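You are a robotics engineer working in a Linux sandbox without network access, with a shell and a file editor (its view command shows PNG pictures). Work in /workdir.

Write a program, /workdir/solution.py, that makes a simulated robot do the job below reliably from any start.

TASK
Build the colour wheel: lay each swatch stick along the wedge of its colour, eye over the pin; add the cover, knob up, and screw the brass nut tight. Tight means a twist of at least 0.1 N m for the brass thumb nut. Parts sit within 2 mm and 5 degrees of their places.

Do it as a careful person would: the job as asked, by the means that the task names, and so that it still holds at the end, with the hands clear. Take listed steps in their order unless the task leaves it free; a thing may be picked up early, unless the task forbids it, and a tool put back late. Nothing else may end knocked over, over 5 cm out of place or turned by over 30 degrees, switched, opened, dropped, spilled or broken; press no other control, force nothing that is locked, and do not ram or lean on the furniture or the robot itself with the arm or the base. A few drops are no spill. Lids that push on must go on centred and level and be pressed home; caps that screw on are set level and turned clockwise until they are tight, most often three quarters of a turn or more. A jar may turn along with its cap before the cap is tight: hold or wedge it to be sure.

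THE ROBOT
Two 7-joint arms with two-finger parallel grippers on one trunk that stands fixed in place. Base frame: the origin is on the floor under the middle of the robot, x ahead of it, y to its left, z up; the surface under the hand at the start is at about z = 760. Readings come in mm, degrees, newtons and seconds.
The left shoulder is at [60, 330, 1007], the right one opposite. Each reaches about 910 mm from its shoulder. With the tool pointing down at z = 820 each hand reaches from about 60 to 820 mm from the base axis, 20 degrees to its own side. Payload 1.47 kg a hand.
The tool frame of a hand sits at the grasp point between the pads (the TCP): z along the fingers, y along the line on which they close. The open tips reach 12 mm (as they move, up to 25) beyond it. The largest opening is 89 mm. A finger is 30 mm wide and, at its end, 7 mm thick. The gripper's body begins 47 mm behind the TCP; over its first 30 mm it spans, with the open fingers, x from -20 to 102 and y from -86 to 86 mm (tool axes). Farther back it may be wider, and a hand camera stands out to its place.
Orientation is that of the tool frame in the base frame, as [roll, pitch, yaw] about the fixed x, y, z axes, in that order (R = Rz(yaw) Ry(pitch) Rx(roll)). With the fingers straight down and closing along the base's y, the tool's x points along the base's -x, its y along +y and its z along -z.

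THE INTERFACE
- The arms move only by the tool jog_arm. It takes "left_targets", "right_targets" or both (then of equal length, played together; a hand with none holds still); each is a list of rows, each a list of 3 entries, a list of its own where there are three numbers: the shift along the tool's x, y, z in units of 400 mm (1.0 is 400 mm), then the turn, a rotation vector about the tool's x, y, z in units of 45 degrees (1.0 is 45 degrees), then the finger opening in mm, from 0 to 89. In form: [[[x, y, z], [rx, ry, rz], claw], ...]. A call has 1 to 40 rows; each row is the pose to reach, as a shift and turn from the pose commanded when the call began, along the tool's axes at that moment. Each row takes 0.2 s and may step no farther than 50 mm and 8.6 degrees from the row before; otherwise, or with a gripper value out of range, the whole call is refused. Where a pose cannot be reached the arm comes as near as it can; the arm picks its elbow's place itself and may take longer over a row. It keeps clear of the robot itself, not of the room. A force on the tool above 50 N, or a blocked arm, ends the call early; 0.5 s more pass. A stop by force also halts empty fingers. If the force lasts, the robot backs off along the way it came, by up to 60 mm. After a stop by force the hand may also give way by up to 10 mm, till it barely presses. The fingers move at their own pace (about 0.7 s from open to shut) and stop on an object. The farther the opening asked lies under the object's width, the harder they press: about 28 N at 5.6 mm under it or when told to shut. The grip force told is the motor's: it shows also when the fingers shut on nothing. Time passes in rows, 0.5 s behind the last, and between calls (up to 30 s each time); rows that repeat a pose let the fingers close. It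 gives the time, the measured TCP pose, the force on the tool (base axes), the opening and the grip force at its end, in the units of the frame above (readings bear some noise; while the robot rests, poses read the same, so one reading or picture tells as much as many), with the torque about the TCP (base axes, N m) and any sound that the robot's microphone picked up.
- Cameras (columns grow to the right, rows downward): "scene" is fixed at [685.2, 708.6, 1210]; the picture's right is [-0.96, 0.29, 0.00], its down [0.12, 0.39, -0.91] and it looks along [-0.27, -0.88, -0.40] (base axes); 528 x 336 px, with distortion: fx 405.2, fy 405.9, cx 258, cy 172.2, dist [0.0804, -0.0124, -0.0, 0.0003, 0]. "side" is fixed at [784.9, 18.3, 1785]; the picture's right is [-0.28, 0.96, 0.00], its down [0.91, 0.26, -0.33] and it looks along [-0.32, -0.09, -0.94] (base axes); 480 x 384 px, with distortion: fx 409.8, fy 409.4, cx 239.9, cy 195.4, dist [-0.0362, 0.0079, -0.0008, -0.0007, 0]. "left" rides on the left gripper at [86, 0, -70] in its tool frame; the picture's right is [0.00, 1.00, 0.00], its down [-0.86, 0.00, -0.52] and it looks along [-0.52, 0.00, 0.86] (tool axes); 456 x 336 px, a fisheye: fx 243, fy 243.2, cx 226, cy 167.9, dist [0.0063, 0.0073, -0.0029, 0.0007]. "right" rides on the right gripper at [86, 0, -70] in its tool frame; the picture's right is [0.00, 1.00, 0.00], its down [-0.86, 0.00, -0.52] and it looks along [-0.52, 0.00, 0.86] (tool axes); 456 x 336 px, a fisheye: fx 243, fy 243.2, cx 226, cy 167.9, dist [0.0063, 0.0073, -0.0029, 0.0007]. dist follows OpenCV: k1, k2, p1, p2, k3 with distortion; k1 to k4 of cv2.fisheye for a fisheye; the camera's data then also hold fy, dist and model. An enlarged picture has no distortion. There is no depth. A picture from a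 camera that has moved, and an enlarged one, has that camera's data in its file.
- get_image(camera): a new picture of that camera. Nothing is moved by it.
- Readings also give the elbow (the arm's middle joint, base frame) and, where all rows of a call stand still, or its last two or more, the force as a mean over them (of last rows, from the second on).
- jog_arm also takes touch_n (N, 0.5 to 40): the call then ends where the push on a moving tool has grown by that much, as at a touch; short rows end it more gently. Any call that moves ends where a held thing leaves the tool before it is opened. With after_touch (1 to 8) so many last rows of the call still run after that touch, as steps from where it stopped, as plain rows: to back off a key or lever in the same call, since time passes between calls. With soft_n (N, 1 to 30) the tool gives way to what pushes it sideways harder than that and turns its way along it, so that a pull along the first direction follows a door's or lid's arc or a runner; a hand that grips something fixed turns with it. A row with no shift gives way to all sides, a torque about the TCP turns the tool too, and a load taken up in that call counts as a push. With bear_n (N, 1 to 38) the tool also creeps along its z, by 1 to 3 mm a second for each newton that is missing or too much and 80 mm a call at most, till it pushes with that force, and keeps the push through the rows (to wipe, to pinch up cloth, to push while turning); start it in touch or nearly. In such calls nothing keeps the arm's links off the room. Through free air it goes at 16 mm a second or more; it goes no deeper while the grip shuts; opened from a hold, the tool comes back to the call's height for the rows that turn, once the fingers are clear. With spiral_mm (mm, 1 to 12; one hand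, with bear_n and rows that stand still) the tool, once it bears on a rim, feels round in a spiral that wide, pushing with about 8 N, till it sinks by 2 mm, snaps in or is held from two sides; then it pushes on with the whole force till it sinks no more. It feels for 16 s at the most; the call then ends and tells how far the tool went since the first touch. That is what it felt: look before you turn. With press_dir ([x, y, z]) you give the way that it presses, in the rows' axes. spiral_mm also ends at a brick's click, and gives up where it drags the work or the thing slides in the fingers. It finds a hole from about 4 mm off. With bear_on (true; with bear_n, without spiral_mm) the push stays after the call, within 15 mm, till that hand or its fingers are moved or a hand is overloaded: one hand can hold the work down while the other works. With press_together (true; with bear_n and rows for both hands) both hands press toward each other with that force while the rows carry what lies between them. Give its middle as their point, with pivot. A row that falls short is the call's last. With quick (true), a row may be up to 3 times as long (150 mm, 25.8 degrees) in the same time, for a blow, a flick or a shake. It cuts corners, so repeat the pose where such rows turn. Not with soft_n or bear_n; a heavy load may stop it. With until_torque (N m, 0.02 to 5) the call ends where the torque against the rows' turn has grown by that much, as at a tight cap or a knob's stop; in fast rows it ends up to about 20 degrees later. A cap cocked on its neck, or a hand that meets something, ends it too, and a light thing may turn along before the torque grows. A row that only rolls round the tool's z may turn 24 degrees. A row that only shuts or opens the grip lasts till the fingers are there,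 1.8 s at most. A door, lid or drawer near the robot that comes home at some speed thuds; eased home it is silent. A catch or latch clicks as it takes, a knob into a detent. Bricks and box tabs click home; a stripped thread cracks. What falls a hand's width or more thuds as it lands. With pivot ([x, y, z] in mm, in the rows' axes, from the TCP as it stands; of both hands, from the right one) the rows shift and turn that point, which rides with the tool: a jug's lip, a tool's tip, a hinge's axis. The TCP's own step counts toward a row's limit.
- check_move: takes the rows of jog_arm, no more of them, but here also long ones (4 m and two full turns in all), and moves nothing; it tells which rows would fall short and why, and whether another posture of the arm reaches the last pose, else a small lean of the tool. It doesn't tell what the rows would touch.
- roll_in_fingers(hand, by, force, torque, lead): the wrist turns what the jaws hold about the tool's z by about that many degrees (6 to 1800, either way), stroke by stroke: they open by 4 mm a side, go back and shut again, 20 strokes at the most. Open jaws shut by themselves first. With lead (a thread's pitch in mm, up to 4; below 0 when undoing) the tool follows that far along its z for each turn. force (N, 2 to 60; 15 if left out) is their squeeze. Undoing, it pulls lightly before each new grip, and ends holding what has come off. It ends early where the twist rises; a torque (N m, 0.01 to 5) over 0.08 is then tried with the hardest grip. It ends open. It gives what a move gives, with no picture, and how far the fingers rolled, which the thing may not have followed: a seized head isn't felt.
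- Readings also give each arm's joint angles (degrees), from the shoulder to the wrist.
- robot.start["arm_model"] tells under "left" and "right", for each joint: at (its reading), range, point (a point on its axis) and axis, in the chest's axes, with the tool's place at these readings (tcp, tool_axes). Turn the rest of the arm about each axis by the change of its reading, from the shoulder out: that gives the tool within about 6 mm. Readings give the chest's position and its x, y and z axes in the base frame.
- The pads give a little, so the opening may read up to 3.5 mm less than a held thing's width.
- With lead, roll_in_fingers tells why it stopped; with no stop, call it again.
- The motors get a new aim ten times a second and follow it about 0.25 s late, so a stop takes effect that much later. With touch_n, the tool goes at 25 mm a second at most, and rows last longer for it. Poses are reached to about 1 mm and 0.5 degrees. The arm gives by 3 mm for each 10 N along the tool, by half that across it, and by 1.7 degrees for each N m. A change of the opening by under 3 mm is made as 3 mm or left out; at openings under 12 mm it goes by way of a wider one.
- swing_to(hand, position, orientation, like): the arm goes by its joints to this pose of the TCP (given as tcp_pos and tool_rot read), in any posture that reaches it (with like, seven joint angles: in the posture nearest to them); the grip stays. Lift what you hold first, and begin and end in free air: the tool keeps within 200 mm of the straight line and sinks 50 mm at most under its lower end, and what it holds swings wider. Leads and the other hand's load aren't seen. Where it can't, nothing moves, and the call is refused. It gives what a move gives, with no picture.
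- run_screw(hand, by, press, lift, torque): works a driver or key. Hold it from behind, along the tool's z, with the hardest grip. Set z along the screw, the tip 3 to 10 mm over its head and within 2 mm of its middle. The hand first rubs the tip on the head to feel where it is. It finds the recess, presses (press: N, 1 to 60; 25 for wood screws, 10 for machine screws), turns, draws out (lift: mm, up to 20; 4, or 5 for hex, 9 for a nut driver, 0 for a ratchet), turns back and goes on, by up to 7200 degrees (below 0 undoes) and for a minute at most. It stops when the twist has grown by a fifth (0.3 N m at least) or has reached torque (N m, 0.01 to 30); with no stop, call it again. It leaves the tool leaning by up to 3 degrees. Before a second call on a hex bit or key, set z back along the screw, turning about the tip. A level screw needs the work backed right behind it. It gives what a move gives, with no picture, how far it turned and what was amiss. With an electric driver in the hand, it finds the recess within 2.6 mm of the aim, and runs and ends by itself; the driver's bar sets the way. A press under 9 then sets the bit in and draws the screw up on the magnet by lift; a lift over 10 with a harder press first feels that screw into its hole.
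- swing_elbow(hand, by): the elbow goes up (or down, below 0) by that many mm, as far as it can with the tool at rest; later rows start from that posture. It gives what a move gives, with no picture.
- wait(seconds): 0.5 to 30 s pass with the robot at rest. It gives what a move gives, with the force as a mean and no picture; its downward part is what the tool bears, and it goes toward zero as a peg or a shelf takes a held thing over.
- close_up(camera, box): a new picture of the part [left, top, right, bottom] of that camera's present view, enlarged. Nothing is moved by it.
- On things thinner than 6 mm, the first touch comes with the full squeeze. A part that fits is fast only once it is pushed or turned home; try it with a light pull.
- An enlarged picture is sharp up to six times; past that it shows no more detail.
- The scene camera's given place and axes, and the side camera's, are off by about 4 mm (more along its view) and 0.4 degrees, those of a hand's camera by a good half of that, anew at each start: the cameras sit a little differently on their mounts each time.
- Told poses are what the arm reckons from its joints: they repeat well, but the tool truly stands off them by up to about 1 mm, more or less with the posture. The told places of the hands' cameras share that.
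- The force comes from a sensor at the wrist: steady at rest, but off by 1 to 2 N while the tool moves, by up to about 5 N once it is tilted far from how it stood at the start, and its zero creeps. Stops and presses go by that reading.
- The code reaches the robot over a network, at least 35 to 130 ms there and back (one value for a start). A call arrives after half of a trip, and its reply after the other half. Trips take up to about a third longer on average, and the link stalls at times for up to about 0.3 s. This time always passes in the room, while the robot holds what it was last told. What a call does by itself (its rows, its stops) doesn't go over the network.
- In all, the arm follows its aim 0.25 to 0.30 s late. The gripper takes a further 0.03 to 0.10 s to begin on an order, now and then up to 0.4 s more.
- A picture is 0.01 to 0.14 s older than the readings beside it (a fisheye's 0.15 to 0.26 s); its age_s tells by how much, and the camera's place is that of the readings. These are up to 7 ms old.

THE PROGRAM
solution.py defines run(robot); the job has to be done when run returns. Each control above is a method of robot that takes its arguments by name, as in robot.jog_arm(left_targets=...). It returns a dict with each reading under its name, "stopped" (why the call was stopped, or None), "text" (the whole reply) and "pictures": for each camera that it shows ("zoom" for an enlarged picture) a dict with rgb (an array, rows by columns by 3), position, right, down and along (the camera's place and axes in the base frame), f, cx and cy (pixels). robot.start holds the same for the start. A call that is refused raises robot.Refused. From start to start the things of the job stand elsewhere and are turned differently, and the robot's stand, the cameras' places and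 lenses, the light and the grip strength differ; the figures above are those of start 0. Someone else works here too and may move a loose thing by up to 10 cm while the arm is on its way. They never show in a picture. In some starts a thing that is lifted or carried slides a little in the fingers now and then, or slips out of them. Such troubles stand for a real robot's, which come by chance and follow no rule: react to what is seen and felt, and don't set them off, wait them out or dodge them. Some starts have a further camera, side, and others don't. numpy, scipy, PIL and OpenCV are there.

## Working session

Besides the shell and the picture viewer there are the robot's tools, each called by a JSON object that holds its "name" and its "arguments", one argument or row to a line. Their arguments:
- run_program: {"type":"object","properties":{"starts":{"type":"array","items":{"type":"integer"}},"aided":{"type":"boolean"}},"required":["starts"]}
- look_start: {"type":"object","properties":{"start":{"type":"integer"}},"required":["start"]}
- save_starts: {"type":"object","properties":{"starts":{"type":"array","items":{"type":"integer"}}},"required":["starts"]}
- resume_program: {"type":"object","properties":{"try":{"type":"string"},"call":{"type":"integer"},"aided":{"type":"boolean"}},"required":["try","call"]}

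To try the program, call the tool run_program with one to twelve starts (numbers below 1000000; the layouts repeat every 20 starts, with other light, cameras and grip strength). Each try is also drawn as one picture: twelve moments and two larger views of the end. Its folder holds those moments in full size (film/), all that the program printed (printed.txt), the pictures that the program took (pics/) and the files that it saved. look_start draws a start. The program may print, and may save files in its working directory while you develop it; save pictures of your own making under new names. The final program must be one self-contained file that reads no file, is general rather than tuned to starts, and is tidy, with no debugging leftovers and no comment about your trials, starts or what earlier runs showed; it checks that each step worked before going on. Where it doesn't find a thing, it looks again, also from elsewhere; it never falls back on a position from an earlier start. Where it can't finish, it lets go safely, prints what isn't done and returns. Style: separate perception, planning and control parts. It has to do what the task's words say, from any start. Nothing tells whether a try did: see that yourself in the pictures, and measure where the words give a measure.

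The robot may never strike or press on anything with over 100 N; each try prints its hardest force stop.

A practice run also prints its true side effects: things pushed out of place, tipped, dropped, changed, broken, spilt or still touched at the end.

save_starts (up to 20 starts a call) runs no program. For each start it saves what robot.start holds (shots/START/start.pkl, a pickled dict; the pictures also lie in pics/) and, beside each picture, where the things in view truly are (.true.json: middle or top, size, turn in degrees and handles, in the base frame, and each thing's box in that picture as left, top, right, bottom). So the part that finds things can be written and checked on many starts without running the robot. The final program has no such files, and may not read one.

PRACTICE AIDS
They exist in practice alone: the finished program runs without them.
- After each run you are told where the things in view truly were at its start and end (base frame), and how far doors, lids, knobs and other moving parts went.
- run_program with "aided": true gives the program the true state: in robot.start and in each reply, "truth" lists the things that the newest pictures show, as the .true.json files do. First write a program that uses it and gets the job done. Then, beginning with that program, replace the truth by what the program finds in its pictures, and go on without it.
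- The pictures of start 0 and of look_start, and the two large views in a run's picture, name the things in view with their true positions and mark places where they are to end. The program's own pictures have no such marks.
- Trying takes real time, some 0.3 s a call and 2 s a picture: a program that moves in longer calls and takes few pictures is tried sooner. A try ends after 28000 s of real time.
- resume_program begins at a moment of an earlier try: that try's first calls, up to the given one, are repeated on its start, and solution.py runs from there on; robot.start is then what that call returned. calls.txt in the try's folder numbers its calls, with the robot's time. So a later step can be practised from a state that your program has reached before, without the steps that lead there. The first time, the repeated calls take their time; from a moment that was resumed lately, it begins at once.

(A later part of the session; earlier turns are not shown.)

View /workdir/tmp/m_right0.png

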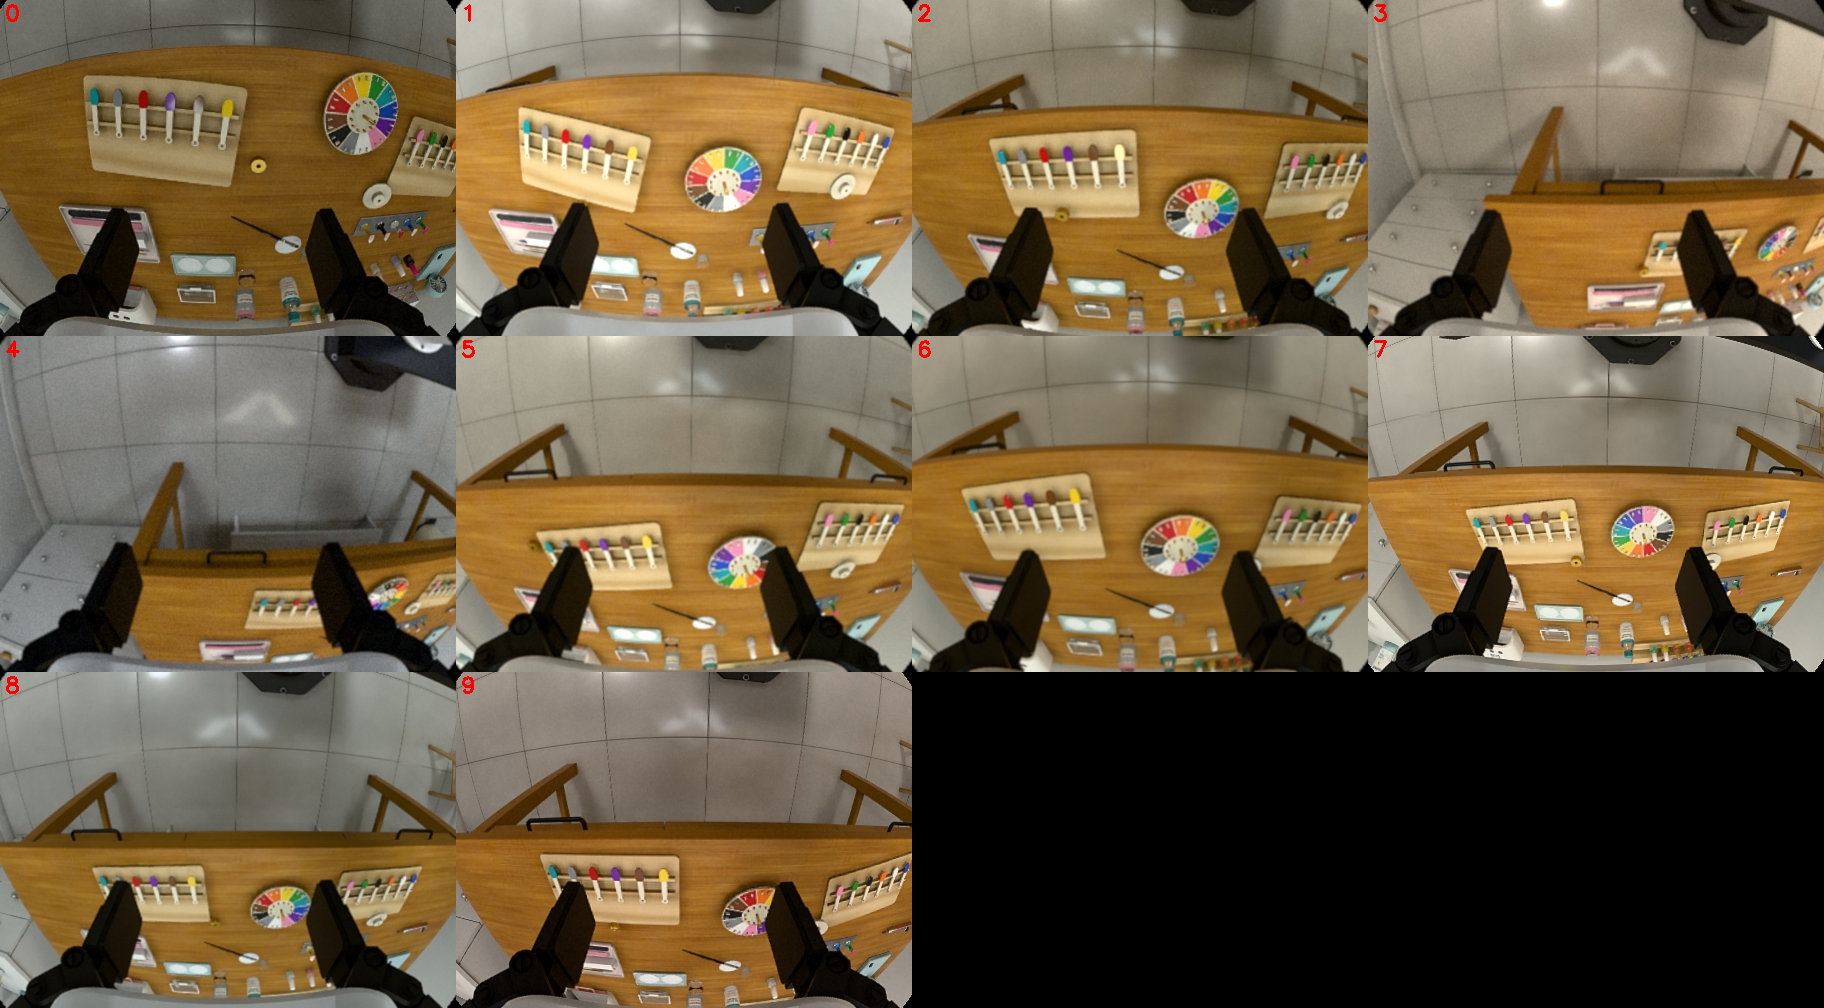

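View /workdir/tmp/m_left1.png

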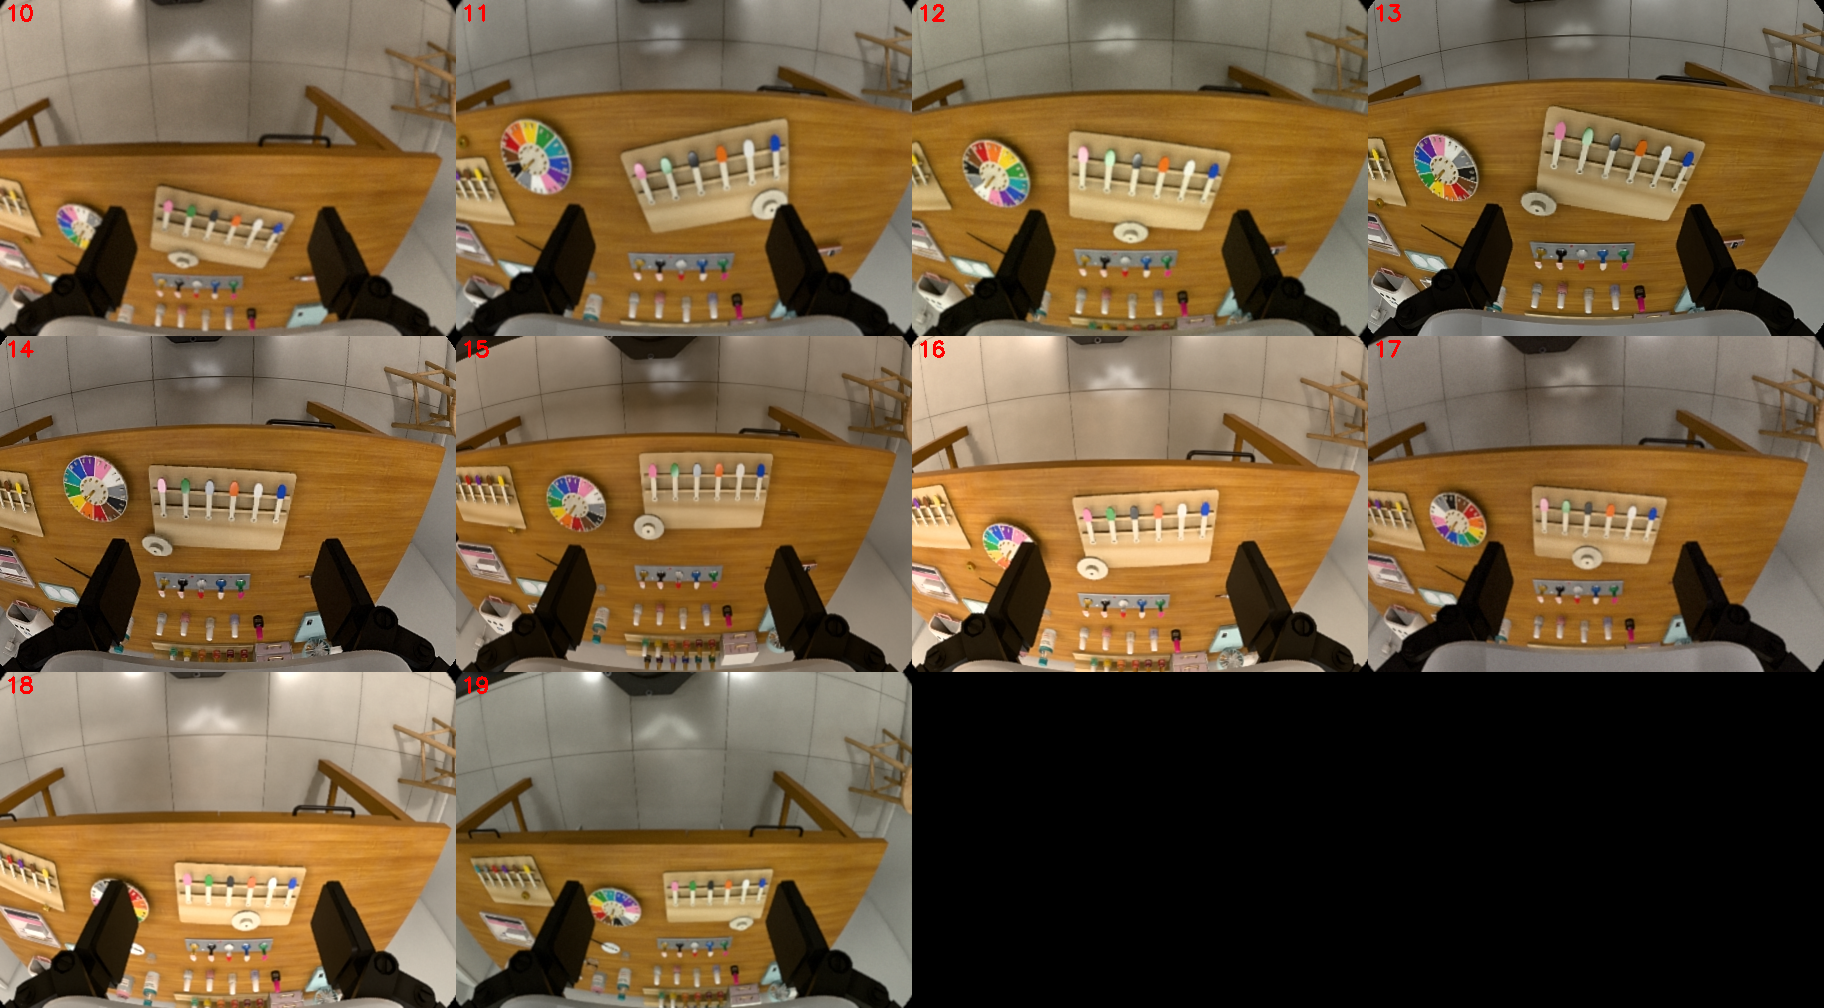

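{"name": "look_start", "arguments": {
  "start": 1
}}

```text
clock: 0.0
left_tcp_pos: [449.6, 108.6, 1028.3]
left_tool_rot: [180.0, -0.1, 179.6]
left_wrist_force: [0.0, 0.0, 0.0]
left_ft_torque: [0.0, 0.0, 0.0]
left_width: 88.8
left_finger_force: 0.1
left_joint angles: [27.4, -5.9, 2.1, 113.3, 0.3, 72.6, -151.0]
left_elbow: [78.9, 318.0, 1304.0]
right_tcp_pos: [425.3, -242.9, 1053.0]
right_tool_rot: [-180.0, 0.0, 180.0]
right_wrist_force: [0.0, 0.0, 0.0]
right_ft_torque: [0.0, 0.0, 0.0]
right_width: 88.8
right_finger_force: 0.0
right_joint angles: [90.8, -45.2, -54.1, 120.3, -35.1, 90.3, -133.5]
right_elbow: [105.1, -516.0, 1235.1]
chest position: [0.0, 0.1, 1007.1]
chest axes: [[1.0, -0.0002, 0.0], [0.0002, 1.0, 0.0], [0.0, 0.0, 1.0]]
pictures: runs/002_start1/pics/000_scene.png, runs/002_start1/pics/000_right.png, runs/002_start1/pics/000_left.png, runs/002_start1/pics/000_side.png
```

```bash
cd /workdir; mkdir -p dev; cat > dev/base.py <<'E'
import numpy as np, cv2, pickle, time
from scipy.spatial.transform import Rotation as Rot

def rpy(r): return Rot.from_euler('xyz', r, degrees=True).as_matrix()
def torpy(R): return Rot.from_matrix(R).as_euler('xyz', degrees=True)
def Rz(a): return Rot.from_euler('z', a, degrees=True).as_matrix()
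def Ry(a): return Rot.from_euler('y', a, degrees=True).as_matrix()
def Rx(a): return Rot.from_euler('x', a, degrees=True).as_matrix()
DOWN = rpy([180,0,180])
class Arm:
    def __init__(s, robot, side):
        s.r=robot; s.side=side; s.take(robot.start); s.sync(); s.w=s.width
    def take(s, rep):
        s.rep=rep
        if s.side+'_tcp_pos' in rep:
            s.mp=np.array(rep[s.side+'_tcp_pos']); s.mR=rpy(rep[s.side+'_tool_rot']); s.width=rep[s.side+'_width']
    def sync(s): s.p=s.mp.copy(); s.R=s.mR.copy()
    def rows(s, p, R, w, step=40, turn=8):
        d=s.R.T@(p-s.p); rv=Rot.from_matrix(s.R.T@R).as_rotvec(degrees=True)
        n=int(max(1,np.ceil(np.linalg.norm(d)/step),np.ceil(np.linalg.norm(rv)/turn)))
        return [[(d*k/n/400).tolist(),(rv*k/n/45).tolist(),float(w)] for k in range(1,n+1)]
    def move(s,p=None,R=None,w=None,step=40,turn=8,hold=0,**kw):
        p=s.p if p is None else np.array(p,float); R=s.R if R is None else R; w=s.w if w is None else w
        rows=s.rows(p,R,w,step,turn); rows+= [rows[-1]]*hold
        rep=s.r.jog_arm(**{s.side+'_targets':rows},**kw); s.take(rep); s.w=w
        if rep['stopped']: print('STOP',rep['stopped']); s.sync()
        else: s.p=p.copy(); s.R=R.copy()
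        return rep
def truth(rep): return {t['name']:t for t in rep['truth']}
E
cat > dev/p1.py <<'E'
def run(robot):
    T=truth(robot.start)
    A=Arm(robot,'right'); L=Arm(robot,'left')
    rep=L.move([380,300,1050]); print(rep['text']); print(rep.keys(), list(rep.get('pictures',{})))
    out={}
    def snap(name,boxes):
        r=robot.get_image(camera='right'); out[name]=r['pictures']
        for i,b in enumerate(boxes):
            r=robot.close_up(camera='right',box=b); out[f'{name}_z{i}']=r['pictures']
        print(r['text'])
    def look(target,dist,R):
        along=R@np.array([-0.52,0,0.854]); cam=np.array(target)-along*dist
        rep=A.move(cam-R@np.array([86,0,-70.]),R); print(A.p,A.mp,torpy(A.mR))
    c=np.array(T['colour wheel base']['centre']); c[2]=775
    Rv=Ry(31.3)@DOWN
    print(Rv@np.array([-0.52,0,0.854]))
    look(c,220,Rv); snap('wheel_top',[[136,78,316,258],[186,128,266,208]])
    look(c,200,Ry(-25)@DOWN); snap('wheel_obl',[[126,88,326,238],[186,118,266,198]])
    look(c,260,DOWN)
    s=np.array(T['brown swatch stick']['centre'])
    look(s,260,DOWN)
    look(s,200,Rv); snap('stick_top',[[136,78,316,258],[186,108,266,228]])
    look(s,200,Ry(-25)@DOWN); snap('stick_obl',[[146,108,306,228]])
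    s=np.array(T['brass thumb nut']['centre'])
    look(s,190,Ry(-20)@DOWN); snap('nut_obl',[[186,138,266,198]])
    look(s,190,Rv); snap('nut_top',[[186,138,266,198]])
    look(s,300,DOWN)
    s=np.array(T['round hub cover']['centre'])
    look(s,300,DOWN)
    look(s,200,Ry(-20)@DOWN); snap('cover_obl',[[166,118,286,218]])
    pickle.dump(out,open('out.pkl','wb'))
E
cat dev/base.py dev/p1.py > solution.py
```

```text
(no output)
```

{"name": "run_program", "arguments": {
  "starts": [0],
  "aided": true
}}

```text
start 0: the program ran to its end; ended at 25 s after 29 calls; force stops 0; side effects: none; picture: runs/003_start0/film.png
truly, at the start (base frame, mm): colour wheel base middle [538.0, -111.0, 787.0], turned 164.0 degrees; red swatch stick middle [544.0, -444.0, 778.0], turned 172.0 degrees; orange swatch stick middle [600.0, 147.0, 778.0], turned 174.0 degrees; yellow swatch stick middle [560.0, -325.0, 778.0], turned 172.0 degrees; green swatch stick middle [593.0, 67.0, 778.0], turned 174.0 degrees; teal swatch stick middle [533.0, -523.0, 778.0], turned 172.0 degrees; blue swatch stick middle [608.0, 226.0, 778.0], turned 174.0 degrees; purple swatch stick middle [549.0, -404.0, 778.0], turned 172.0 degrees; pink swatch stick middle [589.0, 27.0, 778.0], turned 174.0 degrees; white swatch stick middle [604.0, 186.0, 778.0], turned 174.0 degrees; grey swatch stick middle [538.0, -483.0, 778.0], turned 172.0 degrees; black swatch stick middle [596.0, 107.0, 778.0], turned 174.0 degrees; brown swatch stick middle [555.0, -365.0, 778.0], turned 172.0 degrees; round hub cover middle [703.0, -22.0, 775.0], turned -38.0 degrees; brass thumb nut middle [632.0, -272.0, 767.0], turned 170.0 degrees; right colour wheel parts board middle [575.0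, -428.0, 768.0], turned -98.0 degrees
truly, at the end (base frame, mm): colour wheel base middle [538.0, -111.0, 787.0], turned 164.0 degrees; red swatch stick middle [544.0, -444.0, 778.0], turned 172.0 degrees; orange swatch stick middle [600.0, 147.0, 778.0], turned 174.0 degrees; yellow swatch stick middle [560.0, -325.0, 778.0], turned 172.0 degrees; green swatch stick middle [593.0, 67.0, 778.0], turned 174.0 degrees; teal swatch stick middle [533.0, -523.0, 778.0], turned 172.0 degrees; blue swatch stick middle [608.0, 226.0, 778.0], turned 174.0 degrees; purple swatch stick middle [549.0, -404.0, 778.0], turned 172.0 degrees; pink swatch stick middle [589.0, 27.0, 778.0], turned 174.0 degrees; white swatch stick middle [604.0, 186.0, 778.0], turned 174.0 degrees; grey swatch stick middle [538.0, -483.0, 778.0], turned 172.0 degrees; black swatch stick middle [596.0, 107.0, 778.0], turned 174.0 degrees; brown swatch stick middle [555.0, -365.0, 778.0], turned 172.0 degrees; round hub cover middle [703.0, -22.0, 775.0], turned -38.0 degrees; brass thumb nut middle [632.0, -272.0, 767.0], turned 170.0 degrees; practice nail with the gold peg middle [795.0, -13.0, 784.0], turned -85.0 degrees
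clock: 1.8
left_tcp_pos: [379.6, 300.0, 1049.5]
left_tool_rot: [-179.8, 0.1, -180.0]
left_wrist_force: [-0.4, -0.4, -0.1]
left_ft_torque: [0.06, -0.05, 0.0]
left_width: 88.7
left_finger_force: 0.1
left_joint angles: [31.9, -33.6, -20.2, 131.8, -11.0, 80.3, -163.2]
left_elbow: [-33.2, 408.9, 1278.0]
right_tcp_pos: [521.9, -326.7, 1032.3]
right_tool_rot: [179.9, 0.0, 180.0]
right_wrist_force: [0.0, -0.1, 0.1]
right_ft_torque: [0.02, 0.0, 0.0]
right_width: 88.7
right_finger_force: 0.1
right_joint angles: [-90.5, -27.3, 76.3, 108.6, 27.0, 79.6, 159.0]
right_elbow: [112.1, -207.0, 1272.8]
left joints allow a turn about the tool's z of: [80.0, -360.0]
chest position: [-0.0, -0.1, 1007.1]
chest axes: [[1.0, 0.0001, 0.0], [-0.0001, 1.0, 0.0], [0.0, 0.0, 1.0]]
dict_keys(['stopped', 'text', 'clock', 'left_tcp_pos', 'left_tool_rot', 'left_wrist_force', 'left_ft_torque', 'left_width', 'left_finger_force', 'left_joint angles', 'left_elbow', 'right_tcp_pos', 'right_tool_rot', 'right_wrist_force', 'right_ft_torque', 'right_width', 'right_finger_force', 'right_joint angles', 'right_elbow', "left joints allow a turn about the tool's z of", 'chest position', 'chest axes', 'truth', 'pictures']) []
[ 6.49270124e-04  4.09032031e-17 -9.99857779e-01]
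[ 574.97428213 -111.          890.47794967] [ 574.5 -111.8  889.8] [-179.9  -31.3 -179.9]
5.59 times; it has an f, cx and cy of its own
[ 479.08653905 -111.          858.74869622] [ 483.1 -111.2  860.3] [-179.9   23.  -179.9]
5.58 times; it has an f, cx and cy of its own
[ 488.8  -111.    927.04] [ 495.7 -111.2  929. ] [ 179.8   -2.  -179.9]
[ 505.8  -365.    930.04] [ 512.5 -365.   930.5] [ 179.5   -2.3 -179.9]
[ 591.98726754 -365.          873.48079409] [ 596.2 -365.1  870.6] [-179.9  -33.5  179.8]
3.69 times; it has an f, cx and cy of its own
[ 496.08653905 -365.          861.74869622] [ 500.  -364.6  862.7] [179.9  23.1 180. ]
2.69 times; it has an f, cx and cy of its own
[ 588.41715603 -272.          849.31818336] [ 591.4 -272.2  846.2] [-179.9   17.7  179.8]
5.63 times; it has an f, cx and cy of its own
[ 668.99376024 -272.          852.4822163 ] [ 659.1 -272.2  847.9] [-179.9  -25.7 -180. ]
5.63 times; it has an f, cx and cy of its own
[ 562.  -272.   953.2] [ 543.8 -271.9  937.3] [ 179.9    5.5 -179.8]
[633.  -22.  961.2] [613.3 -23.5 952.4] [180.    5.5 180. ]
[651.60990238 -22.         863.5646536 ] [641.  -23.8 856.6] [ 179.8   25.8 -179.9]
3.67 times; it has an f, cx and cy of its own
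```

```bash
cd /workdir; ls -R runs/003_start0 | head -80; cut -c1-400 runs/003_start0/calls.txt
```

```text
runs/003_start0:
calls.txt
film
film.png
out.pkl
pics
printed.txt
solution.py

runs/003_start0/film:
00_0s.png
01_0s.png
02_7s.png
03_7s.png
04_12s.png
05_12s.png
06_18s.png
07_18s.png
08_25s.png
09_25s.png
10_25s.png
11_25s.png

runs/003_start0/pics:
000_left.json
000_left.png
000_right.json
000_right.png
000_scene.json
000_scene.png
000_side.json
000_side.png
003_right.json
003_right.png
004_zoom.json
004_zoom.png
005_zoom.json
005_zoom.png
008_right.json
008_right.png
009_zoom.json
009_zoom.png
010_zoom.json
010_zoom.png
015_right.json
015_right.png
016_zoom.json
016_zoom.png
017_zoom.json
017_zoom.png
019_right.json
019_right.png
020_zoom.json
020_zoom.png
022_right.json
022_right.png
023_zoom.json
023_zoom.png
026_right.json
026_right.png
027_zoom.json
027_zoom.png
032_right.json
032_right.png
033_zoom.json
033_zoom.png
1 1.8 s jog_arm
2 4.5 s jog_arm
3 4.5 s get_image
4 4.6 s close_up
5 4.6 s close_up
6 6.8 s jog_arm
7 6.9 s get_image
8 7.0 s close_up
9 7.0 s close_up
10 8.4 s jog_arm
11 10.4 s jog_arm
12 12.0 s jog_arm
13 12.1 s get_image
14 12.1 s close_up
15 12.2 s close_up
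16 14.4 s jog_arm
17 14.4 s get_image
18 14.5 s close_up
19 15.9 s jog_arm
20 16.0 s get_image
21 16.0 s close_up
22 18.3 s jog_arm
23 18.4 s get_image
24 18.4 s close_up
25 21.0 s jog_arm
26 23.1 s jog_arm
27 25.1 s jog_arm
28 25.1 s get_image
29 25.2 s close_up
```

View /workdir/runs/003_start0/pics/004_zoom.png

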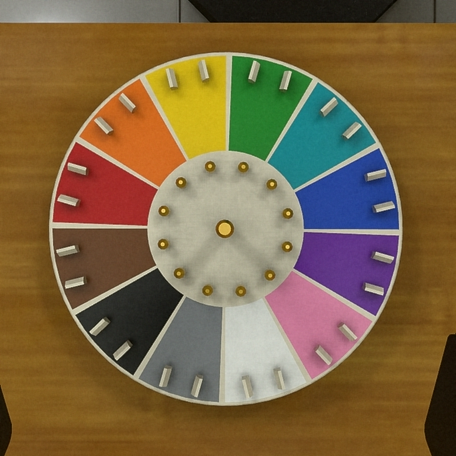

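View /workdir/runs/003_start0/pics/005_zoom.png

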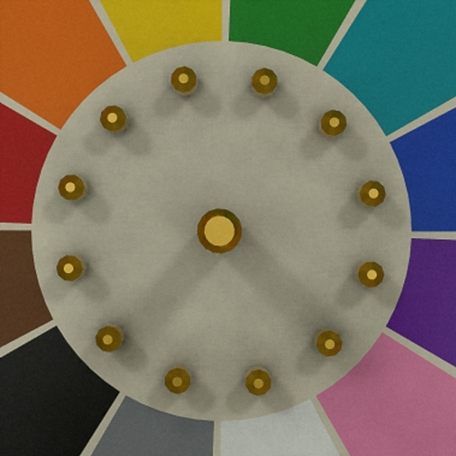

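View /workdir/runs/003_start0/pics/009_zoom.png

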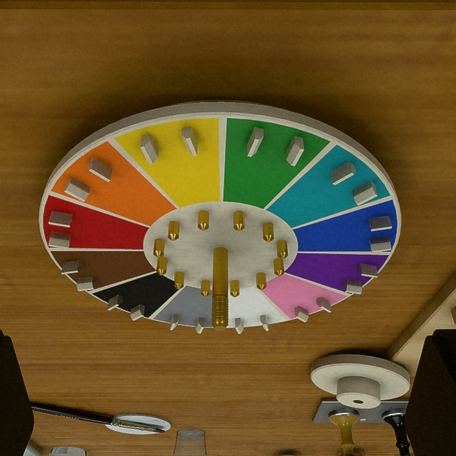

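View /workdir/runs/003_start0/pics/010_zoom.png

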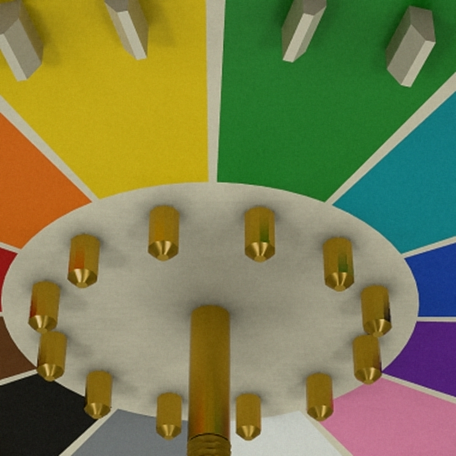

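```bash
cd /workdir; cat runs/003_start0/pics/004_zoom.json runs/003_start0/pics/003_right.json; python3 -c "
import cv2,glob
for f in sorted(glob.glob('runs/003_start0/pics/*zoom.png')): print(f,cv2.imread(f).shape)"
```

```text
{"position": [538.6, -112.6, 994.8], "right": [-0.004, 1.0, -0.0008], "down": [1.0, 0.004, 0.0], "along": [0.0, -0.0008, -1.0], "f": 560.0, "cx": 227.8, "cy": 227.5, "age_s": 0.207}{"position": [538.6, -112.7, 994.6], "right": [-0.0039, 1.0, -0.0012], "down": [1.0, 0.0039, -0.0001], "along": [-0.0001, -0.0012, -1.0], "f": 243.0, "cx": 226.0, "cy": 167.9, "fy": 243.2, "dist": [0.0063, 0.0073, -0.0029, 0.0007], "model": "fisheye", "age_s": 0.224}runs/003_start0/pics/004_zoom.png (456, 456, 3)
runs/003_start0/pics/005_zoom.png (456, 456, 3)
runs/003_start0/pics/009_zoom.png (456, 456, 3)
runs/003_start0/pics/010_zoom.png (456, 456, 3)
runs/003_start0/pics/016_zoom.png (456, 456, 3)
runs/003_start0/pics/017_zoom.png (456, 456, 3)
runs/003_start0/pics/020_zoom.png (456, 456, 3)
runs/003_start0/pics/023_zoom.png (456, 456, 3)
runs/003_start0/pics/027_zoom.png (456, 456, 3)
runs/003_start0/pics/033_zoom.png (456, 456, 3)
```

```bash
cd /workdir; cat > dev/tile.py <<'E'
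import sys,cv2,numpy as np
out=sys.argv[1]; cols=int(sys.argv[2]); fs=sys.argv[3:]
ims=[]
for f in fs:
    im=cv2.imread(f); h,w=im.shape[:2]
    c=np.zeros((456,456,3),np.uint8); s=min(456/h,456/w); im=cv2.resize(im,None,fx=s,fy=s,interpolation=cv2.INTER_AREA) if s!=1 else im
    c[:im.shape[0],:im.shape[1]]=im[:456,:456]; cv2.putText(c,f.split('/')[-1][:-4],(3,14),0,0.45,(0,255,255),1); ims.append(c)
while len(ims)%cols: ims.append(np.zeros_like(ims[0]))
cv2.imwrite(out,np.vstack([np.hstack(ims[i:i+cols]) for i in range(0,len(ims),cols)]))
E
python3 dev/tile.py tmp/a.png 3 runs/003_start0/pics/0{16,17,20,23,27,33}_zoom.png
```

```text
(no output)
```

View /workdir/tmp/a.png

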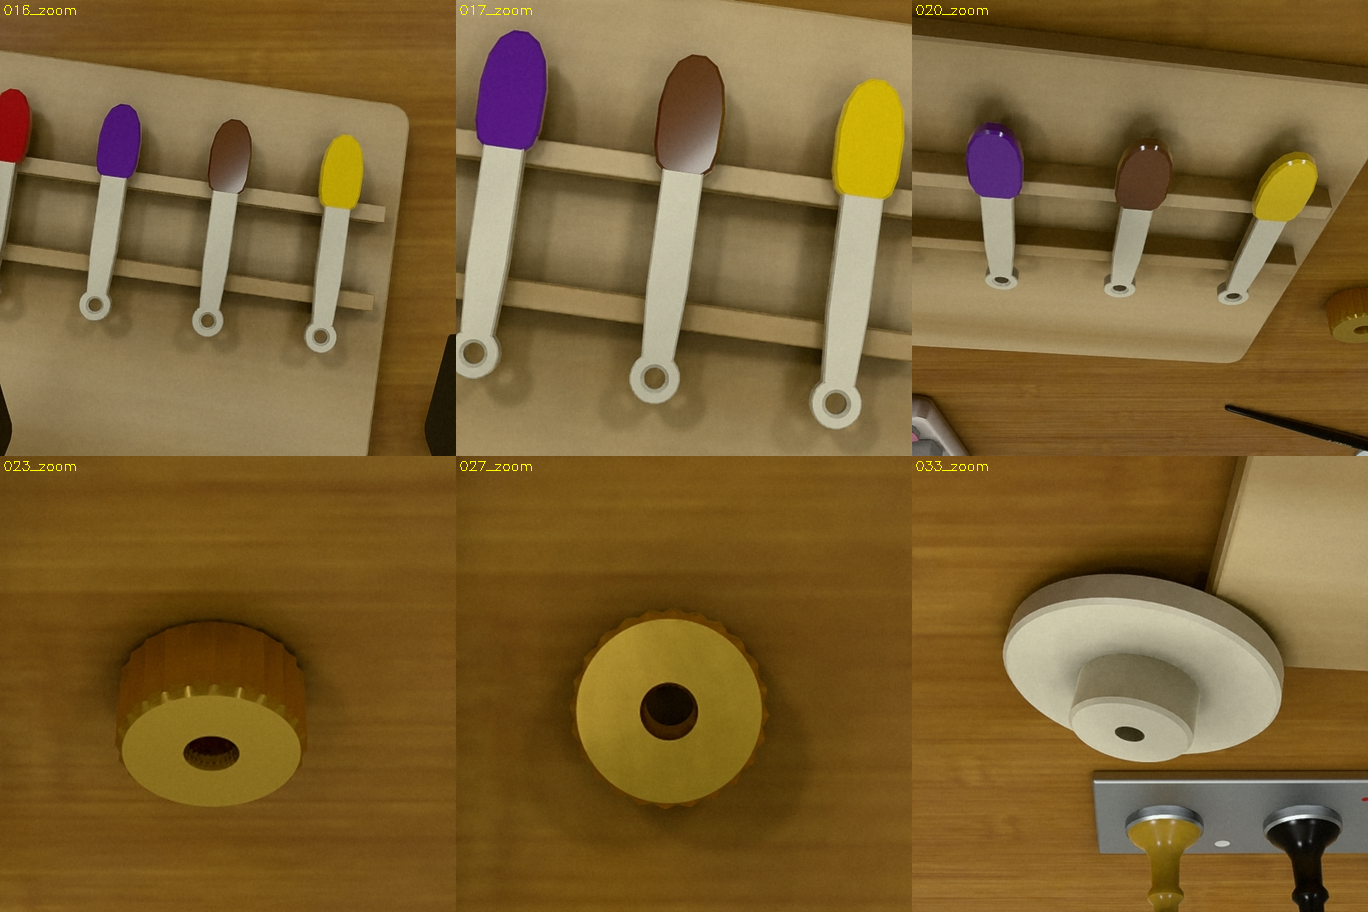

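```bash
cd /workdir; python3 - <<'E'
s=open('dev/base.py').read()
s=s.replace("""        rows=s.rows(p,R,w,step,turn); rows+=""","""        if np.linalg.norm(s.p-s.mp)>2.0 and not kw.pop('keep',False): s.sync()
        kw.pop('keep',None)
        rows=s.rows(p,R,w,step,turn); rows+=""")
s=s.replace("""        if rep['stopped']: print""","""        ex=[l for l in rep['text'].split('\\n') if not l.startswith(('left_','right_','chest','clock','left joints','right joints'))]
        if ex: print('   TXT',ex)
        if rep['stopped']: print""")
open('dev/base.py','w').write(s)
E
cat > dev/p2.py <<'E'
def run(robot):
    T=truth(robot.start)
    A=Arm(robot,'right'); L=Arm(robot,'left')
    rep=L.move([380,300,1050])
    out={}
    def snap(name,boxes,cam='right'):
        for i,b in enumerate(boxes):
            r=robot.close_up(camera=cam,box=b); out[f'{name}_z{i}']=r['pictures']
    def look(target,dist,R):
        along=R@np.array([-0.52,0,0.854]); cam=np.array(target)-along*dist
        rep=A.move(cam-R@np.array([86,0,-70.]),R,hold=2); print(A.p,A.mp,torpy(A.mR))
    # tips
    A.move([500,-240,820],DOWN)
    for w in [89,60,40,26,15,0]:
        A.move([500,-240,792 if w<80 else 785],w=w,hold=4)
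        rep=A.move([500,-240,765],touch_n=3,step=1.5)
        r=robot.wait(seconds=0.5)
        print('w',w,A.width,A.mp,rep['right_wrist_force'],r['right_tcp_pos'],r['right_wrist_force'])
        A.sync(); A.move([500,-240,800])
    snap('fing',[[126,118,326,318]])
    c=np.array(T['colour wheel base']['centre']); c[2]=780
    A.move([500,-240,900],w=89)
    # low side views
    R=Rz(80)@Ry(-45)@DOWN
    look(c+[0,0,60],230,R); look(c+[0,0,12],200,R); snap('wheel_side',[[126,88,326,238],[186,128,266,208],[186,108,266,168]])
    look(c+[0,0,100],230,R)
    A.move([c[0],c[1],900],DOWN,w=30)
    A.move([c[0],c[1],818],DOWN,w=30,hold=2)
    r0=robot.wait(seconds=1)
    rep=A.move(w=0,hold=4); print(rep['text'])
    r=robot.wait(seconds=1); print(r0['right_wrist_force'],r['right_wrist_force'])
    rep=A.move([c[0],c[1],830],touch_n=20,step=2); 
    r=robot.wait(seconds=1); print(r['text'])
    r=robot.get_image(camera='scene'); print(truth(r)['colour wheel base'])
    r=robot.close_up(camera='scene',box=[170,150,270,240])
    if not rep['stopped']:
        A.move([c[0]-10,c[1]-80,830],Rz(60)@DOWN,step=10,turn=4)
        A.move([c[0]-10,c[1]-80,818],step=2,hold=2)
    A.move(w=30,hold=3)
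    A.move(A.p+[0,0,100])
    pickle.dump(out,open('out.pkl','wb'))
E
cat dev/base.py dev/p2.py > solution.py
```

```text
(no output)
```

{"name": "run_program", "arguments": {
  "starts": [0],
  "aided": true
}}

```text
start 0: the program ran to its end; ended at 68 s after 47 calls; force stops 0; side effects: none; picture: runs/004_start0/film.png
truly, at the start (base frame, mm): colour wheel base middle [538.0, -111.0, 787.0], turned 164.0 degrees; red swatch stick middle [544.0, -444.0, 778.0], turned 172.0 degrees; orange swatch stick middle [600.0, 147.0, 778.0], turned 174.0 degrees; yellow swatch stick middle [560.0, -325.0, 778.0], turned 172.0 degrees; green swatch stick middle [593.0, 67.0, 778.0], turned 174.0 degrees; teal swatch stick middle [533.0, -523.0, 778.0], turned 172.0 degrees; blue swatch stick middle [608.0, 226.0, 778.0], turned 174.0 degrees; purple swatch stick middle [549.0, -404.0, 778.0], turned 172.0 degrees; pink swatch stick middle [589.0, 27.0, 778.0], turned 174.0 degrees; white swatch stick middle [604.0, 186.0, 778.0], turned 174.0 degrees; grey swatch stick middle [538.0, -483.0, 778.0], turned 172.0 degrees; black swatch stick middle [596.0, 107.0, 778.0], turned 174.0 degrees; brown swatch stick middle [555.0, -365.0, 778.0], turned 172.0 degrees; round hub cover middle [703.0, -22.0, 775.0], turned -38.0 degrees; brass thumb nut middle [632.0, -272.0, 767.0], turned 170.0 degrees; right colour wheel parts board middle [575.0, -428.0, 768.0], turned -98.0 degrees
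truly, at the end (base frame, mm): colour wheel base middle [529.0, -186.0, 787.0], turned -167.0 degrees; red swatch stick middle [544.0, -444.0, 778.0], turned 172.0 degrees; orange swatch stick middle [600.0, 147.0, 778.0], turned 174.0 degrees; yellow swatch stick middle [560.0, -325.0, 778.0], turned 172.0 degrees; green swatch stick middle [593.0, 67.0, 778.0], turned 174.0 degrees; teal swatch stick middle [533.0, -523.0, 778.0], turned 172.0 degrees; blue swatch stick middle [608.0, 226.0, 778.0], turned 174.0 degrees; purple swatch stick middle [549.0, -404.0, 778.0], turned 172.0 degrees; pink swatch stick middle [589.0, 27.0, 778.0], turned 174.0 degrees; white swatch stick middle [604.0, 186.0, 778.0], turned 174.0 degrees; grey swatch stick middle [538.0, -483.0, 778.0], turned 172.0 degrees; black swatch stick middle [596.0, 107.0, 778.0], turned 174.0 degrees; brown swatch stick middle [555.0, -365.0, 778.0], turned 172.0 degrees; round hub cover middle [703.0, -22.0, 775.0], turned -38.0 degrees; brass thumb nut middle [632.0, -272.0, 767.0], turned 170.0 degrees; right colour wheel parts board middle [575.0, -428.0, 768.0], turned -98.0 degrees

   TXT ["stopped in row 8 (right hand): the force on the tool changed by as much as was asked; the commanded pose now lies on the row's line, as far along as the tool got"]
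STOP stopped in row 8 (right hand): the force on the tool changed by as much as was asked; the commanded pose now lies on the row's line, as far along as the tool got
w 0 0.0 [ 500.  -240.3  784.4] [-0.5, -0.3, 0.5] [500.0, -240.2, 784.4] [-0.4, -0.2, 0.3]
[ 518.35149561 -222.43220574  905.63365143] [ 518.4 -222.6  906. ] [ 180.    45.  -100.1]
[ 523.41280889 -193.72807175  850.54844148] [ 523.4 -193.5  850.4] [ 180.    45.  -100.1]
[ 518.35149561 -222.43220574  945.63365143] [ 517.9 -222.1  945.8] [ 180.    45.  -100.1]
clock: 54.2
left_tcp_pos: [379.6, 299.9, 1049.7]
left_tool_rot: [-180.0, 0.1, -180.0]
left_wrist_force: [0.0, 0.0, 0.0]
left_mean force: [0.11, -0.07, 0.03]
left_ft_torque: [-0.01, 0.01, -0.01]
left_width: 88.7
left_finger_force: 0.0
left_joint angles: [31.9, -33.6, -20.1, 131.7, -11.1, 80.4, -163.1]
left_elbow: [-33.2, 408.9, 1278.0]
right_tcp_pos: [537.9, -111.5, 817.8]
right_tool_rot: [-180.0, 0.0, 179.9]
right_wrist_force: [-0.1, -1.7, 0.4]
right_mean force: [-0.1, -0.96, 0.31]
right_ft_torque: [-0.02, 0.04, -0.01]
right_width: 5.4
right_finger_force: 26.9
right_joint angles: [-95.9, -49.4, 109.5, 110.8, 54.0, 62.1, 169.9]
right_elbow: [133.0, -103.1, 1184.8]
right joints allow a turn about the tool's z of: [10.0, -360.0]
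chest position: [-0.0, -0.1, 1007.1]
chest axes: [[1.0, 0.0, 0.0], [0.0, 1.0, 0.0], [0.0, 0.0, 1.0]]
[0.0, 0.0, 0.2] [0.0, -2.0, 0.2]
clock: 59.1
left_tcp_pos: [379.5, 299.9, 1049.7]
left_tool_rot: [-180.0, 0.1, -180.0]
left_wrist_force: [0.2, -0.1, 0.1]
left_mean force: [0.18, -0.07, 0.03]
left_ft_torque: [0.01, 0.03, -0.01]
left_width: 88.7
left_finger_force: 0.0
left_joint angles: [31.9, -33.6, -20.1, 131.7, -11.1, 80.4, -163.1]
left_elbow: [-33.2, 408.9, 1278.0]
right_tcp_pos: [538.4, -110.6, 832.8]
right_tool_rot: [180.0, 0.2, -180.0]
right_wrist_force: [-0.8, -0.5, 3.8]
right_mean force: [-0.81, -0.51, 3.78]
right_ft_torque: [-0.01, -0.01, 0.0]
right_width: 5.1
right_finger_force: 27.3
right_joint angles: [-94.9, -48.4, 107.7, 110.4, 52.8, 63.4, 170.6]
right_elbow: [129.9, -105.1, 1188.9]
chest position: [-0.1, -0.1, 1007.1]
chest axes: [[1.0, 0.0, 0.0001], [0.0, 1.0, 0.0], [-0.0001, 0.0, 1.0]]
{'name': 'colour wheel base', 'centre': [538.0, -110.0, 787.0], 'size': [135.0, 135.0, 53.0], 'yaw': 164.0, 'tilt': 0, 'foot_top_z': [760.0, 813.0]}
```

```bash
cd /workdir; head -30 runs/004_start0/printed.txt | cut -c1-250; cat runs/004_start0/calls.txt | tr '\n' ';'; python3 dev/tile.py tmp/a.png 3 runs/004_start0/pics/*zoom.png
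```

```text
   TXT ["stopped in row 11 (right hand): the force on the tool changed by as much as was asked; the commanded pose now lies on the row's line, as far along as the tool got"]
STOP stopped in row 11 (right hand): the force on the tool changed by as much as was asked; the commanded pose now lies on the row's line, as far along as the tool got
w 89 88.7 [ 499.8 -239.8  772.3] [-0.3, 0.1, 0.5] [499.8, -239.9, 772.4] [-0.2, 0.0, 0.3]
   TXT ["stopped in row 10 (right hand): the force on the tool changed by as much as was asked; the commanded pose now lies on the row's line, as far along as the tool got"]
STOP stopped in row 10 (right hand): the force on the tool changed by as much as was asked; the commanded pose now lies on the row's line, as far along as the tool got
w 60 59.8 [ 500.3 -239.6  781.2] [-0.4, 0.3, 1.0] [500.3, -239.7, 781.2] [-0.3, 0.3, 0.6]
   TXT ["stopped in row 7 (right hand): the force on the tool changed by as much as was asked; the commanded pose now lies on the row's line, as far along as the tool got"]
STOP stopped in row 7 (right hand): the force on the tool changed by as much as was asked; the commanded pose now lies on the row's line, as far along as the tool got
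w 40 40.1 [ 500.5 -240.3  784.3] [-0.1, 0.2, 0.2] [500.4, -240.3, 784.3] [0.0, 0.1, 0.1]
   TXT ["stopped in row 6 (right hand): the force on the tool changed by as much as was asked; the commanded pose now lies on the row's line, as far along as the tool got"]
STOP stopped in row 6 (right hand): the force on the tool changed by as much as was asked; the commanded pose now lies on the row's line, as far along as the tool got
w 26 25.8 [ 499.7 -239.8  785.3] [0.1, 0.1, 0.7] [499.6, -239.8, 785.3] [0.1, 0.0, 0.6]
   TXT ["stopped in row 7 (right hand): the force on the tool changed by as much as was asked; the commanded pose now lies on the row's line, as far along as the tool got"]
STOP stopped in row 7 (right hand): the force on the tool changed by as much as was asked; the commanded pose now lies on the row's line, as far along as the tool got
w 15 15.0 [ 499.9 -240.   785.2] [-0.2, -0.2, 0.6] [499.8, -240.0, 785.3] [0.0, -0.3, 0.4]
   TXT ["stopped in row 8 (right hand): the force on the tool changed by as much as was asked; the commanded pose now lies on the row's line, as far along as the tool got"]
STOP stopped in row 8 (right hand): the force on the tool changed by as much as was asked; the commanded pose now lies on the row's line, as far along as the tool got
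w 0 0.0 [ 500.  -240.3  784.4] [-0.5, -0.3, 0.5] [500.0, -240.2, 784.4] [-0.4, -0.2, 0.3]
[ 518.35149561 -222.43220574  905.63365143] [ 518.4 -222.6  906. ] [ 180.    45.  -100.1]
[ 523.41280889 -193.72807175  850.54844148] [ 523.4 -193.5  850.4] [ 180.    45.  -100.1]
[ 518.35149561 -222.43220574  945.63365143] [ 517.9 -222.1  945.8] [ 180.    45.  -100.1]
clock: 54.2
left_tcp_pos: [379.6, 299.9, 1049.7]
left_tool_rot: [-180.0, 0.1, -180.0]
left_wrist_force: [0.0, 0.0, 0.0]
left_mean force: [0.11, -0.07, 0.03]
left_ft_torque: [-0.01, 0.01, -0.01]
left_width: 88.7
left_finger_force: 0.0
left_joint angles: [31.9, -33.6, -20.1, 131.7, -11.1, 80.4, -163.1]
1 1.8 s jog_arm;2 3.8 s jog_arm;3 5.4 s jog_arm;4 8.2 s jog_arm;5 9.2 s wait;6 10.0 s jog_arm;7 11.8 s jog_arm;8 14.4 s jog_arm;9 15.4 s wait;10 16.2 s jog_arm;11 17.8 s jog_arm;12 19.8 s jog_arm;13 20.8 s wait;14 21.6 s jog_arm;15 23.2 s jog_arm;16 25.1 s jog_arm;17 26.1 s wait;18 26.9 s jog_arm;19 28.5 s jog_arm;20 30.5 s jog_arm;21 31.5 s wait;22 32.3 s jog_arm;23 33.9 s jog_arm;24 36.2 s jog_arm;25 37.2 s wait;26 38.0 s jog_arm;27 38.1 s close_up;28 39.3 s jog_arm;29 42.7 s jog_arm;30 44.1 s jog_arm;31 44.1 s close_up;32 44.2 s close_up;33 44.3 s close_up;34 45.9 s jog_arm;35 49.0 s jog_arm;36 50.6 s jog_arm;37 52.1 s wait;38 54.2 s jog_arm;39 55.7 s wait;40 57.5 s jog_arm;41 59.1 s wait;42 59.1 s get_image;43 59.2 s close_up;44 63.0 s jog_arm;45 65.6 s jog_arm;46 67.0 s jog_arm;47 68.2 s jog_arm;
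```

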